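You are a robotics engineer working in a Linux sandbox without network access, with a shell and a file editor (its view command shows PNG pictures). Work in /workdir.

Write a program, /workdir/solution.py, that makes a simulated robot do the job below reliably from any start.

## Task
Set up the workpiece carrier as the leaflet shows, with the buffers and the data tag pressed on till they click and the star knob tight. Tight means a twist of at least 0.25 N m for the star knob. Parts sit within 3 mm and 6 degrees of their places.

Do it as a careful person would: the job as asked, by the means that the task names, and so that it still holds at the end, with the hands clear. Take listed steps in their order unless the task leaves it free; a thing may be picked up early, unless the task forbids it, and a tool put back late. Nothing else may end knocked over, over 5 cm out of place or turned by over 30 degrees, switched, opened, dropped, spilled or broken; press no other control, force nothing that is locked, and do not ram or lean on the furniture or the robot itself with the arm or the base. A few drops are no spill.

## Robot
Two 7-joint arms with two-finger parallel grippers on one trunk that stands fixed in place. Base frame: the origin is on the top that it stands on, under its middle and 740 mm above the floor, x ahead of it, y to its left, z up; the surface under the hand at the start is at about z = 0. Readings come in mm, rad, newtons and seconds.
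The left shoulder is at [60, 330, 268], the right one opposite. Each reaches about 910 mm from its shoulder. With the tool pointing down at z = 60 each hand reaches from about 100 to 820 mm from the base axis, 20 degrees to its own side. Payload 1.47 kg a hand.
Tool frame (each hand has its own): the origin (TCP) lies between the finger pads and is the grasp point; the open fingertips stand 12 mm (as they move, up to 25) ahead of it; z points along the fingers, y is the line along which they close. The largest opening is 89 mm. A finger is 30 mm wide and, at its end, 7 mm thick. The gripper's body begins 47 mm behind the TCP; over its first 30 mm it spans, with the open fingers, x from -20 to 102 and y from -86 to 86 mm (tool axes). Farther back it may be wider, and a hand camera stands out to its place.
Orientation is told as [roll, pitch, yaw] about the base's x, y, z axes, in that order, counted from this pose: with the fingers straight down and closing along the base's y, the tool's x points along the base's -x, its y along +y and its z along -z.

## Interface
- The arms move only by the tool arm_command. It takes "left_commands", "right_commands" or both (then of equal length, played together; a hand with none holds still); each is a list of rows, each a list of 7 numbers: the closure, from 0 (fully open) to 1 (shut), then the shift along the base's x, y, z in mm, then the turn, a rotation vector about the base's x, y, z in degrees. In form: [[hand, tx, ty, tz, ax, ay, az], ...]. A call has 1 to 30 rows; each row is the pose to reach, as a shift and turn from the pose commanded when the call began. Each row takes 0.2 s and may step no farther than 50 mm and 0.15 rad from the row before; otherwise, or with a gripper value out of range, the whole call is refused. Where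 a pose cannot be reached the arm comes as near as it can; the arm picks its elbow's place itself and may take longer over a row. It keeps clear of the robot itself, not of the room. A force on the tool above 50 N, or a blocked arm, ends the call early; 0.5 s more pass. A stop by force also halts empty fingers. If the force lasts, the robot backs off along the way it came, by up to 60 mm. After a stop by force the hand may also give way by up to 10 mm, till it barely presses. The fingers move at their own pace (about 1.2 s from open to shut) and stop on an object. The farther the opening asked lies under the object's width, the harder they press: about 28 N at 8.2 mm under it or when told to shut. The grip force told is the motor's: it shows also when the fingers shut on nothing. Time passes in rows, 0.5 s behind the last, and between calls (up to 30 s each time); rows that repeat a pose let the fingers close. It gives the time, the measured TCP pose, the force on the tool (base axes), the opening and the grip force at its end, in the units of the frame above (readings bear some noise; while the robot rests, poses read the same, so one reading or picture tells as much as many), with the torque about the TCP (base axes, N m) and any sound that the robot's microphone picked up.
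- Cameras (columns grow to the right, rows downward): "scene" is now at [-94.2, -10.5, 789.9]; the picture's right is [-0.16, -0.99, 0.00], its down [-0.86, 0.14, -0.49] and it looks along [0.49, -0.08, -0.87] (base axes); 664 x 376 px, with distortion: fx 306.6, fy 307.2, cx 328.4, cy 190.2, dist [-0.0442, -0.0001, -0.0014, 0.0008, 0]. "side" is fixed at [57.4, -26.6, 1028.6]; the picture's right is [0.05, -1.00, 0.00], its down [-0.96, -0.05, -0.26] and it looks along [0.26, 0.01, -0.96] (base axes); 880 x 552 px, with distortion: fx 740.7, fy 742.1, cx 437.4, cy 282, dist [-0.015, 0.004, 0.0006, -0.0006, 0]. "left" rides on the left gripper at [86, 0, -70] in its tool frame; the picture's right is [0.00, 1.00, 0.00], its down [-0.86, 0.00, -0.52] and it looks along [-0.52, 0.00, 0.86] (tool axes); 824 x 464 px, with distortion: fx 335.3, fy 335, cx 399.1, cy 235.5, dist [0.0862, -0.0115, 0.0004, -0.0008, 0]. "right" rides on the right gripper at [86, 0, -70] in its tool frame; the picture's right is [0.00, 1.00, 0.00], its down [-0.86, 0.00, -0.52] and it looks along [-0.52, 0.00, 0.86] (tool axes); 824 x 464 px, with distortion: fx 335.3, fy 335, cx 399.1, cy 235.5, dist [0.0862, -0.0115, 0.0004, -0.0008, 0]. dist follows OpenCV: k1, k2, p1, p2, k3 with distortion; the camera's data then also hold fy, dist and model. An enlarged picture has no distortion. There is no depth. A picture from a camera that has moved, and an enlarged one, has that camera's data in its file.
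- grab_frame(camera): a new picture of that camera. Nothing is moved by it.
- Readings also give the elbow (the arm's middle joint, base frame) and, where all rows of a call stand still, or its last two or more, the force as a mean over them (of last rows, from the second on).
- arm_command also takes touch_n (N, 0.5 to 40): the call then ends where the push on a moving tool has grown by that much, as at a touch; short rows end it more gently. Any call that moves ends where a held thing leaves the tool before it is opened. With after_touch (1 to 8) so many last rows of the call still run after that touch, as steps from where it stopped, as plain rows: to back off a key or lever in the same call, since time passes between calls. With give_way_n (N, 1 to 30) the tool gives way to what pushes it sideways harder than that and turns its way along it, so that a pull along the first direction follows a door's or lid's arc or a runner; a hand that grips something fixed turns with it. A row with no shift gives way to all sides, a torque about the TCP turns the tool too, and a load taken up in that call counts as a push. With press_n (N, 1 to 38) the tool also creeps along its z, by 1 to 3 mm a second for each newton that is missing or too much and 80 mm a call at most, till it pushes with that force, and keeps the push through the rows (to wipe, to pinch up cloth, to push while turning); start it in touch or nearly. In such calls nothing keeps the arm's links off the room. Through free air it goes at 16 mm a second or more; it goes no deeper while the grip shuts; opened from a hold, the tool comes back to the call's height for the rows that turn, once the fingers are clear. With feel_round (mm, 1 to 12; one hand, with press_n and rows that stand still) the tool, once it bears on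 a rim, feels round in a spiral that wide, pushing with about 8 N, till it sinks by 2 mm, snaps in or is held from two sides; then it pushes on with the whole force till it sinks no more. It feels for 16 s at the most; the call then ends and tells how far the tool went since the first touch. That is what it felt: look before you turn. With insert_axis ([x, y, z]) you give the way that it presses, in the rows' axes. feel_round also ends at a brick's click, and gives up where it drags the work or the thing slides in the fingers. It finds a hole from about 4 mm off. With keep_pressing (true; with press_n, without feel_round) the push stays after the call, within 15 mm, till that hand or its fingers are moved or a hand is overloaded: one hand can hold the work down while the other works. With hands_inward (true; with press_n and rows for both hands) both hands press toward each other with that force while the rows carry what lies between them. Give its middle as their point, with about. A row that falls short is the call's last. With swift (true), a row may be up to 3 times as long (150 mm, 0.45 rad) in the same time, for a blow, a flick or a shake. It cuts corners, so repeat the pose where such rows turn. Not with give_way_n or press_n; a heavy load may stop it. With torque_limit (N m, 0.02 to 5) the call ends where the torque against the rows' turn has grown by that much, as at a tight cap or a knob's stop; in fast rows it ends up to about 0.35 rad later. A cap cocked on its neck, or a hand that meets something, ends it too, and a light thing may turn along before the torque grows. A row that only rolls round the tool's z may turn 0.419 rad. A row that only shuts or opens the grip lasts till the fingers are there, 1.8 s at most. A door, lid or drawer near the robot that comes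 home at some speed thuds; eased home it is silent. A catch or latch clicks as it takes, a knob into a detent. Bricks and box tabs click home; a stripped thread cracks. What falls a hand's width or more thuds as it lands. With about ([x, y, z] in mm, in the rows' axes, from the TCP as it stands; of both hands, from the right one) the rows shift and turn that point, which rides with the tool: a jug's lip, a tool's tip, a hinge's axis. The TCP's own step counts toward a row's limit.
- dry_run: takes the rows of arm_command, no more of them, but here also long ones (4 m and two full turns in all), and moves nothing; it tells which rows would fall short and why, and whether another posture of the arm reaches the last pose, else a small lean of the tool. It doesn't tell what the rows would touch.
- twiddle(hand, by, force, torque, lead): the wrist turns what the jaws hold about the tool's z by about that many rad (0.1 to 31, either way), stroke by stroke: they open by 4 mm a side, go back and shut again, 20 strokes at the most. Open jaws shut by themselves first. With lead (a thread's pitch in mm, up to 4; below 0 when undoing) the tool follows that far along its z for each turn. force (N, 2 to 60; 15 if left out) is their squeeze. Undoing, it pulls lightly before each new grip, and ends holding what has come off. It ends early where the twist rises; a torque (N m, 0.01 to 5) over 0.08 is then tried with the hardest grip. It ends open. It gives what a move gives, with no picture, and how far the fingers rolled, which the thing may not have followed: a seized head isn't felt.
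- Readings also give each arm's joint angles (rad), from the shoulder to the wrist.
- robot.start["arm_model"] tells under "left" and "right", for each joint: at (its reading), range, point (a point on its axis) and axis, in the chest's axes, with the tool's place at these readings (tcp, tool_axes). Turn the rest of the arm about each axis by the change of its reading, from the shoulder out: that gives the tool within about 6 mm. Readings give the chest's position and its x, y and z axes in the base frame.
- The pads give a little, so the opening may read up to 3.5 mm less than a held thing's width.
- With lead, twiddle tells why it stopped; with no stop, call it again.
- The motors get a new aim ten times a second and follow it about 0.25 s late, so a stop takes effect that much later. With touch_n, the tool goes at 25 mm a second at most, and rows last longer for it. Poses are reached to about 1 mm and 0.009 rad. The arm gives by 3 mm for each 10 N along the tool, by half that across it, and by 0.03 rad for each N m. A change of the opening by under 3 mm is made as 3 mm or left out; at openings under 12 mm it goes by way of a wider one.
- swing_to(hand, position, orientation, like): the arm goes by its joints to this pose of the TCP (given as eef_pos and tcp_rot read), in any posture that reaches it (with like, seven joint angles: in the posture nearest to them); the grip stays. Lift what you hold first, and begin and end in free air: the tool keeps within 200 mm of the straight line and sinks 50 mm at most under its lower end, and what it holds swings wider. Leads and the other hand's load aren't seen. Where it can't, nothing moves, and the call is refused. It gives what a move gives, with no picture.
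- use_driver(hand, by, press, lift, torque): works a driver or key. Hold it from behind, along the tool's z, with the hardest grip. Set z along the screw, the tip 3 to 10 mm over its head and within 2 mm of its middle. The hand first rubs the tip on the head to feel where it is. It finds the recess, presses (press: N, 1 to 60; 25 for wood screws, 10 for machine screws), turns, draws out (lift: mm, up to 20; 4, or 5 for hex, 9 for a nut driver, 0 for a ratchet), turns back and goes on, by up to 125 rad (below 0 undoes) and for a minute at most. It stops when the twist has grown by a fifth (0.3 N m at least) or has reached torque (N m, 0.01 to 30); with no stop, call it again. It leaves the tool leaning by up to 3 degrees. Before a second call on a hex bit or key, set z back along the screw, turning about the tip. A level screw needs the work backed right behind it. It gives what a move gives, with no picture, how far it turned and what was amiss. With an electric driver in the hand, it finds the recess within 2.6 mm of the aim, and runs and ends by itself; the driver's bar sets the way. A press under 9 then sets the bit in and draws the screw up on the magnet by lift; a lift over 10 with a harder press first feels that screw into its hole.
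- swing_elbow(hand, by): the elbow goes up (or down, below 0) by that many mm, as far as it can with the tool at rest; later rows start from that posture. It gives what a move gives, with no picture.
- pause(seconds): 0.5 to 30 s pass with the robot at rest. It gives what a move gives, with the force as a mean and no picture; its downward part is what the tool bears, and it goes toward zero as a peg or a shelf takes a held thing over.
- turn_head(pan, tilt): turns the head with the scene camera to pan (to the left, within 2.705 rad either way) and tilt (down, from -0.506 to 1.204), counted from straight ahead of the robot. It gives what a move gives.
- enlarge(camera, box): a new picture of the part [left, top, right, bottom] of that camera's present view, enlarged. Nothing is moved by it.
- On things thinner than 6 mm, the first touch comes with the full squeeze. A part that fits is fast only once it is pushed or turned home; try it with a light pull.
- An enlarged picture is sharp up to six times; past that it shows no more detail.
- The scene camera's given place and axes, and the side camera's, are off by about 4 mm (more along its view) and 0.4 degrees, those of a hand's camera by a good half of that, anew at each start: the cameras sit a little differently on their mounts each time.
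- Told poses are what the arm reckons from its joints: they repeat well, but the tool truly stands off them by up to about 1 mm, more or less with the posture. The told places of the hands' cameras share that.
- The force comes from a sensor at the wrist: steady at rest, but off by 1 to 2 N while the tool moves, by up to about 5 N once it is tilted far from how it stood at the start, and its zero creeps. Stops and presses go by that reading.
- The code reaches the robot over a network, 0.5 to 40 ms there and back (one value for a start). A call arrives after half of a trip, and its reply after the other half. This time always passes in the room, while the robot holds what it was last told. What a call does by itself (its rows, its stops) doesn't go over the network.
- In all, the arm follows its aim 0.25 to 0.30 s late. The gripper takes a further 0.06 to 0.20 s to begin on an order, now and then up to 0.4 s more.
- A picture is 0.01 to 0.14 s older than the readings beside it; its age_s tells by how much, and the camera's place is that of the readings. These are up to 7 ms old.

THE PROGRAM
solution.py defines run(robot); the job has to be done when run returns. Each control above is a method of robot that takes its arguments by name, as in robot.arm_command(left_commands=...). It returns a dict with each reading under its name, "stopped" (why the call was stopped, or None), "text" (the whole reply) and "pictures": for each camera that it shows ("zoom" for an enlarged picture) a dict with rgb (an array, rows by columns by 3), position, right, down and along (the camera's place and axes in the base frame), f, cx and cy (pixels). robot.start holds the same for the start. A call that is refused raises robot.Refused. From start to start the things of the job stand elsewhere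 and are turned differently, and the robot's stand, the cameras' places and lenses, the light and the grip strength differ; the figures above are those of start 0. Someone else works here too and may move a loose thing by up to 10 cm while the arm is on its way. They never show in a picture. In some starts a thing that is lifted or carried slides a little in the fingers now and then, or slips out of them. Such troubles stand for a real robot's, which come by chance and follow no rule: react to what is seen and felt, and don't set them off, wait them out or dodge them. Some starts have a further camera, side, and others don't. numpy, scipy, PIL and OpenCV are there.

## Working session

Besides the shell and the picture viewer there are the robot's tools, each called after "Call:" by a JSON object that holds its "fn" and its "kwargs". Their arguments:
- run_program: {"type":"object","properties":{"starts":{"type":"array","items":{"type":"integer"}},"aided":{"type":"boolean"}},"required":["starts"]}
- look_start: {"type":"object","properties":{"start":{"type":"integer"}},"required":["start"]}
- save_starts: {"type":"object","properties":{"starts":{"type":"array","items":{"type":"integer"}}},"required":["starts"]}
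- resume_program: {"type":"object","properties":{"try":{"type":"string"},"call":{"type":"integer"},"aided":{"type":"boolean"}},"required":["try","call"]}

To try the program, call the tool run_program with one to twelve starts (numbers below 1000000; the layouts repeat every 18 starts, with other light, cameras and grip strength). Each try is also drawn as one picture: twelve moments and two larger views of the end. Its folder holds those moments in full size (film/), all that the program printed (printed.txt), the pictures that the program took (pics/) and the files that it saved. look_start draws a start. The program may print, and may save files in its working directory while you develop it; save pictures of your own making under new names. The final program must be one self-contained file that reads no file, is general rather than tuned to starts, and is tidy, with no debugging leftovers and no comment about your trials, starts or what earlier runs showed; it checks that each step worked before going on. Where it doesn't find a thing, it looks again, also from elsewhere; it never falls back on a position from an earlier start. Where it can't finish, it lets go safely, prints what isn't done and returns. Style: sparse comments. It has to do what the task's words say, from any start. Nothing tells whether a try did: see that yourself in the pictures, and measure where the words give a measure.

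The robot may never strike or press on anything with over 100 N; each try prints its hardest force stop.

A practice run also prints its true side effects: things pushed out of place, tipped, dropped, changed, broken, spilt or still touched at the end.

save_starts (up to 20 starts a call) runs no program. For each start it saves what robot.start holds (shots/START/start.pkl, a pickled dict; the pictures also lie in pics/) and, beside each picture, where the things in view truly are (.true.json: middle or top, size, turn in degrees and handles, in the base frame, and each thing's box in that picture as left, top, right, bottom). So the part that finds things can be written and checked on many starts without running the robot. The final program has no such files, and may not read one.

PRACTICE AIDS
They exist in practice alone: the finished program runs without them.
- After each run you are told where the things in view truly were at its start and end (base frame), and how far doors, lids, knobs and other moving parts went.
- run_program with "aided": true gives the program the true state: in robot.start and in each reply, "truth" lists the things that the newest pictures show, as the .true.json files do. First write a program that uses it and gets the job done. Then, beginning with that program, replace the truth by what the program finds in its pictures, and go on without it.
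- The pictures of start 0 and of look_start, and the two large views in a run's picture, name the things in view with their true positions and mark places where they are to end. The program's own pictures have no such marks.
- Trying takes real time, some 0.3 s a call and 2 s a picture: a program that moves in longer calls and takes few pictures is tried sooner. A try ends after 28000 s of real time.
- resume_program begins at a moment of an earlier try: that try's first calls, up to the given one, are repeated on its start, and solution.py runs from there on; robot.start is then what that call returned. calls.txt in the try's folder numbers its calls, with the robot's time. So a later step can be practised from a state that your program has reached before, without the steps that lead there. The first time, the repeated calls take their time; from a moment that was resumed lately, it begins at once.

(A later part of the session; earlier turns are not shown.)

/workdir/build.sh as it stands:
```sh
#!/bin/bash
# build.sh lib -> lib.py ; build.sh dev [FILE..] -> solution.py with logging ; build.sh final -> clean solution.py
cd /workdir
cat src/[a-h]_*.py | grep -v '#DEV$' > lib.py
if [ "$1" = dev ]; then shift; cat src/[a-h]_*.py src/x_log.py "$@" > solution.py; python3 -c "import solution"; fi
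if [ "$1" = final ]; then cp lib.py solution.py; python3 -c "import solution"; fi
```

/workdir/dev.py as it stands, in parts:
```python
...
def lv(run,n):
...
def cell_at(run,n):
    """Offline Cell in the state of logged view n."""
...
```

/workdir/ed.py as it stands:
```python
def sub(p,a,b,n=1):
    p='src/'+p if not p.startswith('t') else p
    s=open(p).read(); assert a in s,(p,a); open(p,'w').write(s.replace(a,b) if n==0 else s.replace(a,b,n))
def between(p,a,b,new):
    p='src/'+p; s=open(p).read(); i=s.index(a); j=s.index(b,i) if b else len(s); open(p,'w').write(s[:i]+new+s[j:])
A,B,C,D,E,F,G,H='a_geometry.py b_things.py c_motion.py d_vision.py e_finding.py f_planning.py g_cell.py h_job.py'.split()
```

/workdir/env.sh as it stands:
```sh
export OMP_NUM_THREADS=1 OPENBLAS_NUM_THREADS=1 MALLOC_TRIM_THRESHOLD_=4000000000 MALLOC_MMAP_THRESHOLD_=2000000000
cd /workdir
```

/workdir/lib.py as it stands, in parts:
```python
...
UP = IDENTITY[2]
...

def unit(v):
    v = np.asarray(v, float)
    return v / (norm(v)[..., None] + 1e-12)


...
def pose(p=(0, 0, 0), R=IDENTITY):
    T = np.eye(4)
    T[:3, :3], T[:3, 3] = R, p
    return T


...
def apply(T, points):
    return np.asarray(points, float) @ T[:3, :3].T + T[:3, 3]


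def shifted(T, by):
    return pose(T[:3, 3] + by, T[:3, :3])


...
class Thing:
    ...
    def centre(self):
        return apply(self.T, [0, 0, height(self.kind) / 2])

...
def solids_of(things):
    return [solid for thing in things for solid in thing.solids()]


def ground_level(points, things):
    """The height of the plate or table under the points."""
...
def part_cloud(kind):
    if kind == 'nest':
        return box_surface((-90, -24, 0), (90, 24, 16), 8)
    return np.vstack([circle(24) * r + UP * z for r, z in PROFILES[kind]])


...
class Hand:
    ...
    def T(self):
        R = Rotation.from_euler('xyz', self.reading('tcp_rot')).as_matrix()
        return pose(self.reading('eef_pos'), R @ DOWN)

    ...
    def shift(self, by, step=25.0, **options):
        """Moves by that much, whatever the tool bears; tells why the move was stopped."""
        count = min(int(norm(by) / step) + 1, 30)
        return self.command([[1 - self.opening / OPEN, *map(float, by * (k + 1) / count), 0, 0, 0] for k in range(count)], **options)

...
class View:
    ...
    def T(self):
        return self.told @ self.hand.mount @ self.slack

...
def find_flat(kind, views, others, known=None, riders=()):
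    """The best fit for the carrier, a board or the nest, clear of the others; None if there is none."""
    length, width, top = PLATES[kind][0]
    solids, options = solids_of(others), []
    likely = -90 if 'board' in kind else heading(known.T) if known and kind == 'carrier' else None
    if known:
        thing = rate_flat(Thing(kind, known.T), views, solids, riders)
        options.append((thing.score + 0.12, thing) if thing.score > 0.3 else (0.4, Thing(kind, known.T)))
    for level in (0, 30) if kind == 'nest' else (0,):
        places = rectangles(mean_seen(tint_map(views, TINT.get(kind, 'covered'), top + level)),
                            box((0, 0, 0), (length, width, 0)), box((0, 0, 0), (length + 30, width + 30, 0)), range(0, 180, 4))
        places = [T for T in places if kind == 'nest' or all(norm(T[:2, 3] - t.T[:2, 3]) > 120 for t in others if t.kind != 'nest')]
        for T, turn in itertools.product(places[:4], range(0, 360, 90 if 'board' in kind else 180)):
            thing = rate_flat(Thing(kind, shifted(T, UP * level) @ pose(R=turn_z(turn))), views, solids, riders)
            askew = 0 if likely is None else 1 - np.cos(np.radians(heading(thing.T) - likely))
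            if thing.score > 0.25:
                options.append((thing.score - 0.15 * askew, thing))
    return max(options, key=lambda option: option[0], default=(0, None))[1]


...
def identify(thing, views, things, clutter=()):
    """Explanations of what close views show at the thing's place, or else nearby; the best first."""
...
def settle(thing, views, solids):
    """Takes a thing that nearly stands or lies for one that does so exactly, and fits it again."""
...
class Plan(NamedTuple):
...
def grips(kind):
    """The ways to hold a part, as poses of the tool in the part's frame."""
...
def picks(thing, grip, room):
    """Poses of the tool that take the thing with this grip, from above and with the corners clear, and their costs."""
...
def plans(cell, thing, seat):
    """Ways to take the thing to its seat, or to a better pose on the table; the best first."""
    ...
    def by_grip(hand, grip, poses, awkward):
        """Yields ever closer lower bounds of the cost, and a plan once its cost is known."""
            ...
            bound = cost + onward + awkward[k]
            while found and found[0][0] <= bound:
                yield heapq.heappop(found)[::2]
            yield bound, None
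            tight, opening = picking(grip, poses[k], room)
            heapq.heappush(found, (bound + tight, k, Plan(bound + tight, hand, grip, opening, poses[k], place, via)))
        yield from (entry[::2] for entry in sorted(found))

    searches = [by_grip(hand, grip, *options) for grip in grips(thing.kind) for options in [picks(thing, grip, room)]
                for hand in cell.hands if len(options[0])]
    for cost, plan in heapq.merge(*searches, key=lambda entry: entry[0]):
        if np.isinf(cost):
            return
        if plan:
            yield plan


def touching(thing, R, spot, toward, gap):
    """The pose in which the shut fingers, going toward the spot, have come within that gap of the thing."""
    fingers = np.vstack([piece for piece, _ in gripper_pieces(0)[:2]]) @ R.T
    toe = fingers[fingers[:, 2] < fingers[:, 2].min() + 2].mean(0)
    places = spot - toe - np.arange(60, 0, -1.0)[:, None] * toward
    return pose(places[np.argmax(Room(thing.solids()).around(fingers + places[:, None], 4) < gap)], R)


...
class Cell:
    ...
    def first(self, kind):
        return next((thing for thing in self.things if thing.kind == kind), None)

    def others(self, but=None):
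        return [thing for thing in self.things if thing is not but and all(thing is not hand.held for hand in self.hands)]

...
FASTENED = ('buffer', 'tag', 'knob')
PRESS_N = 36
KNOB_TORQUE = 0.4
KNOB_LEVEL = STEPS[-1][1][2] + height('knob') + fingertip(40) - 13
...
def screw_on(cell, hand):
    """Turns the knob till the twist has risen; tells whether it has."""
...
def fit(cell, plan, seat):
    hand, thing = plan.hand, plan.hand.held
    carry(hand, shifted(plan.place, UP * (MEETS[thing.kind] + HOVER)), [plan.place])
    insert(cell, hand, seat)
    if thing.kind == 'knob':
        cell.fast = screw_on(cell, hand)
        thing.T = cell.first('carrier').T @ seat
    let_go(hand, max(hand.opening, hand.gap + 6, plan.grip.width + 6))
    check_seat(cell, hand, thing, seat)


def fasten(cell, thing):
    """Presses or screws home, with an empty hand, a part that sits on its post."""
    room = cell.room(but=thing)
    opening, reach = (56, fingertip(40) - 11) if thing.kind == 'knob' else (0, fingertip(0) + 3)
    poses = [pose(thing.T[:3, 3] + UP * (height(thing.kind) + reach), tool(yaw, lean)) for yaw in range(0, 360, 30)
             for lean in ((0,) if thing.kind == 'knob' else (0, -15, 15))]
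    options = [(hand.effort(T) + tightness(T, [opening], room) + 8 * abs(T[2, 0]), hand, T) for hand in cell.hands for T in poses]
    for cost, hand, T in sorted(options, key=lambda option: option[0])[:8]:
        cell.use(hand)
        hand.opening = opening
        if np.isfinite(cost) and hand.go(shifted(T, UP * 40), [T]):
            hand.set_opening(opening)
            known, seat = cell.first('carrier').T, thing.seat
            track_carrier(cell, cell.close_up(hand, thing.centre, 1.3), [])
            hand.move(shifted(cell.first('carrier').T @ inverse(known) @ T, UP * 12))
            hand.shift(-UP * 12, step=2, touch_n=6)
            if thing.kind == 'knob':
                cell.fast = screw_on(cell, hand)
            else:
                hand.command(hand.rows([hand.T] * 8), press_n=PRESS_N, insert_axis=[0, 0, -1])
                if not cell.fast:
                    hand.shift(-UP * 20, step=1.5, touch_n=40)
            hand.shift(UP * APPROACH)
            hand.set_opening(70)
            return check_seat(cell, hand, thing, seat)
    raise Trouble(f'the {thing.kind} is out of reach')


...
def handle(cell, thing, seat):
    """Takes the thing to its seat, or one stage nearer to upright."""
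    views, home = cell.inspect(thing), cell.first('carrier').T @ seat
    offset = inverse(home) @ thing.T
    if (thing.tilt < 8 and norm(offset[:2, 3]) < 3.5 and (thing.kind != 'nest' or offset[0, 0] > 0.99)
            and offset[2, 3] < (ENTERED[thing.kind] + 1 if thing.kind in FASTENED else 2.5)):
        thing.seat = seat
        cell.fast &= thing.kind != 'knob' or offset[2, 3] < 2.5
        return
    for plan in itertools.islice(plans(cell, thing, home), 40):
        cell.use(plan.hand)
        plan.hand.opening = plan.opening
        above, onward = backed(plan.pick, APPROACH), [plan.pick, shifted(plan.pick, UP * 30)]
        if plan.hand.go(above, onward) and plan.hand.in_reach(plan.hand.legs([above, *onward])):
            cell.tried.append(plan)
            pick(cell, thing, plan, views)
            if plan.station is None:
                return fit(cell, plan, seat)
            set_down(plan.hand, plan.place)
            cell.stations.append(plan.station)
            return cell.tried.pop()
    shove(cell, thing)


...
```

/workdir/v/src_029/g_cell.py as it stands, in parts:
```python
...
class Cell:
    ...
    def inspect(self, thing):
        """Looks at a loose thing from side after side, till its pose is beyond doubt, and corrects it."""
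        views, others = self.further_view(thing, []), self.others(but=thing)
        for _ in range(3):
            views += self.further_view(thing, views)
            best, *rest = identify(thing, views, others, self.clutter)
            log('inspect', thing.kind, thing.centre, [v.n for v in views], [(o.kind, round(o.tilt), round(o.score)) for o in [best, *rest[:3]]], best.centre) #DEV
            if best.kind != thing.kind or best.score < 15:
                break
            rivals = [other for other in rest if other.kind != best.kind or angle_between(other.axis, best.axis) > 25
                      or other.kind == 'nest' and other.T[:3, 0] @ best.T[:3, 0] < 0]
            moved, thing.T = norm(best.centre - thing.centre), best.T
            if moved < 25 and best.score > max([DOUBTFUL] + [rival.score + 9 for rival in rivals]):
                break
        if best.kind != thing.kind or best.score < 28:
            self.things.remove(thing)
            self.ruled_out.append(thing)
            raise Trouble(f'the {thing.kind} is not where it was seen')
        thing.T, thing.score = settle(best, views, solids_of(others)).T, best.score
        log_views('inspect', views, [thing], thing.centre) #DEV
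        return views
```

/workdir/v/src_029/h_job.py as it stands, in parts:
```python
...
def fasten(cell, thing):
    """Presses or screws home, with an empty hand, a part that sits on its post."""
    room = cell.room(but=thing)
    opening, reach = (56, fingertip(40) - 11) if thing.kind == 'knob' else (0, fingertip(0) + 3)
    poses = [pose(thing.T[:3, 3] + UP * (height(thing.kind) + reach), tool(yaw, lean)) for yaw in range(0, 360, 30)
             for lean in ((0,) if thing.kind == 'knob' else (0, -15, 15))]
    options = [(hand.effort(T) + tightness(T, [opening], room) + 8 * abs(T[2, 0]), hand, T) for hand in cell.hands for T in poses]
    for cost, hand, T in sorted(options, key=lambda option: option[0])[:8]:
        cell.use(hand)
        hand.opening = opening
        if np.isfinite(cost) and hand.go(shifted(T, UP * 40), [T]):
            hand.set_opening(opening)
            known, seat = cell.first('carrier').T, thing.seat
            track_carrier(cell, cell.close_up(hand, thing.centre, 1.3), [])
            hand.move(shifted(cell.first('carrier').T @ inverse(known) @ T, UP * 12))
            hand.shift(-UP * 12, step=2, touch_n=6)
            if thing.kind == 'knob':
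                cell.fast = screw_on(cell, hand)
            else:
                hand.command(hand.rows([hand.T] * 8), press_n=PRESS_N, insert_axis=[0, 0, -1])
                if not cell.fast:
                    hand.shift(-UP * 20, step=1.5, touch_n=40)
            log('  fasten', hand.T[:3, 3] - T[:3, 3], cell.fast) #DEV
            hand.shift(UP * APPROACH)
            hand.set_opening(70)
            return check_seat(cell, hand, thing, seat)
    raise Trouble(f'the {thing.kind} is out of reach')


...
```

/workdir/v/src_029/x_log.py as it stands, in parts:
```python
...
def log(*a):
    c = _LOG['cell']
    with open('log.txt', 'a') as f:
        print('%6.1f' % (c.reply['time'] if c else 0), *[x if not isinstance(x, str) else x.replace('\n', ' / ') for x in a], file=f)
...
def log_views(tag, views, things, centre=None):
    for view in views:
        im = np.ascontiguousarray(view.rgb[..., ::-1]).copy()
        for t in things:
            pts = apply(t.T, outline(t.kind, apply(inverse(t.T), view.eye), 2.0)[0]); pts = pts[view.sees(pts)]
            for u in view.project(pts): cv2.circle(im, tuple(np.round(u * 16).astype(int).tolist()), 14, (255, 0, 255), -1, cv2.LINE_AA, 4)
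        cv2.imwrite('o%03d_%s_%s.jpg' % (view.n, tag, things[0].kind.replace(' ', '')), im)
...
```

```bash
cd /workdir && . ./env.sh && cat > e.py <<'E'
from ed import *
between(F, "    searches = [by_grip(hand, grip", "\n\ndef touching", '''    def by_hand(hand):
        count = 0
        for cost, plan in heapq.merge(*(by_grip(hand, *option) for option in options if len(option[1])), key=first):
            if np.isinf(cost) or count == 30:
                return
            count += plan is not None
            yield cost, plan

    options = [(grip, *picks(thing, grip, room)) for grip in grips(thing.kind)]
    return (plan for _, plan in heapq.merge(*map(by_hand, cell.hands), key=first) if plan)
''')
sub(H, "for plan in itertools.islice(plans(cell, thing, home), 40):", "for plan in plans(cell, thing, home):")
for f in (A,B,C,D,E,F,G,H):
    s=open('src/'+f).read()
    s=s.replace("key=lambda option: option[0]","key=first")
    open('src/'+f,'w').write(s)
sub(A, "def unit(v):", "def first(option):\n    return option[0]\n\n\ndef unit(v):")
sub(H, "PRESS_N = 36\n", "PRESS_N = (33, 40)\n")
between(H, "            hand.shift(-UP * 12, step=2, touch_n=6)", "            log('  fasten'", '''            if thing.kind == 'knob':
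                hand.shift(-UP * 12, step=2, touch_n=6)
                cell.fast = screw_on(cell, hand)
            for force in PRESS_N if thing.kind != 'knob' else ():
                if not cell.fast:
                    hand.shift(-UP * 32, step=1.2, touch_n=force)
''')
sub(G, """        log_views('inspect', views""", """        afloat = apply(thing.T, part_cloud(thing.kind))[:, 2].min() - ground_level(thing.centre, others)
        if abs(afloat) < 1.5:
            thing.T = shifted(thing.T, -UP * afloat)
        log_views('inspect', views""")
E
python3 e.py && grep -n "first" src/[a-h]_*.py | grep -v "key=first\|\.first(" 
```

```text
src/a_geometry.py:28:def first(option):
src/c_motion.py:175:        for first in range(0, len(poses), 21):
src/c_motion.py:176:            stretch = poses[first:first + 21]
src/c_motion.py:239:        """Paths to the goal that keep clear of things: out to some level, across and in. The most direct first."""
src/c_motion.py:292:        """Goes high above the table without turning; in a tight spot, first back along the fingers."""
src/e_finding.py:238:    """Poses of things of these kinds that rest near the point, the best first; perched ones may rest on others."""
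src/e_finding.py:284:    """Explanations of what close views show at the thing's place, or else nearby; the best first."""
src/f_planning.py:75:    """A quick first test for many poses of the tool."""
src/f_planning.py:182:    """Ways to take the thing to its seat, or to a better pose on the table; the best first."""
src/f_planning.py:260:    """Ways to make room round a part with shut fingers, by pushing it or else a board; the best first."""
src/g_cell.py:54:    def first(self, kind):
```

```bash
cd /workdir && . ./env.sh && sed -i 's/key=first/key=rating/g; s/^def first(option):/def rating(option):/' src/[a-h]_*.py && ./build.sh dev && sed -n '/^def fasten/,/^def shove/p' src/h_job.py && cat > t32.py <<'E'
from dev import *
import itertools
c=cell_at('029_start113',71)
th=c.first('washer'); v=[lv('029_start113',n) for n in (70,71)]
best=identify(th,v,c.others(but=th),c.clutter)[0]; th.T=settle(best,v,solids_of(c.others(but=th))).T
home=c.first('carrier').T@pose((0,0,57))
for z in (15.37,16):
    th.T=shifted(th.T,UP*(z-th.centre[2])); t=time.time()
    P=list(plans(c,th,home)); print(z,len(P),time.time()-t,[(p.hand.name[0],round(p.cost,1),p.grip.lean) for p in P if p.hand.name=='left'][:5])
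E
./build.sh lib; timeout 300 python3 t32.py
```

```text
def fasten(cell, thing):
    """Presses or screws home, with an empty hand, a part that sits on its post."""
    room = cell.room(but=thing)
    opening, reach = (56, fingertip(40) - 11) if thing.kind == 'knob' else (0, fingertip(0) + 3)
    poses = [pose(thing.T[:3, 3] + UP * (height(thing.kind) + reach), tool(yaw, lean)) for yaw in range(0, 360, 30)
             for lean in ((0,) if thing.kind == 'knob' else (0, -15, 15))]
    options = [(hand.effort(T) + tightness(T, [opening], room) + 8 * abs(T[2, 0]), hand, T) for hand in cell.hands for T in poses]
    for cost, hand, T in sorted(options, key=rating)[:8]:
        cell.use(hand)
        hand.opening = opening
        if np.isfinite(cost) and hand.go(shifted(T, UP * 40), [T]):
            hand.set_opening(opening)
            known, seat = cell.first('carrier').T, thing.seat
            track_carrier(cell, cell.close_up(hand, thing.centre, 1.3), [])
            hand.move(shifted(cell.first('carrier').T @ inverse(known) @ T, UP * 12))
            if thing.kind == 'knob':
                hand.shift(-UP * 12, step=2, touch_n=6)
                cell.fast = screw_on(cell, hand)
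            for force in PRESS_N if thing.kind != 'knob' else ():
                if not cell.fast:
                    hand.shift(-UP * 32, step=1.2, touch_n=force)
            log('  fasten', hand.T[:3, 3] - T[:3, 3], cell.fast) #DEV
            hand.shift(UP * APPROACH)
            hand.set_opening(70)
            return check_seat(cell, hand, thing, seat)
    raise Trouble(f'the {thing.kind} is out of reach')


def shove(cell, thing):
15.37 21 2.4235808849334717 []
16 60 2.0229830741882324 [('l', np.float64(7.4), -30), ('l', np.float64(7.4), -30), ('l', np.float64(7.4), -30), ('l', np.float64(7.6), -30), ('l', np.float64(7.6), -30)]
```

```bash
cd /workdir && . ./env.sh && ./build.sh dev && cp -r src v/src_030
```

```text
(no output)
```

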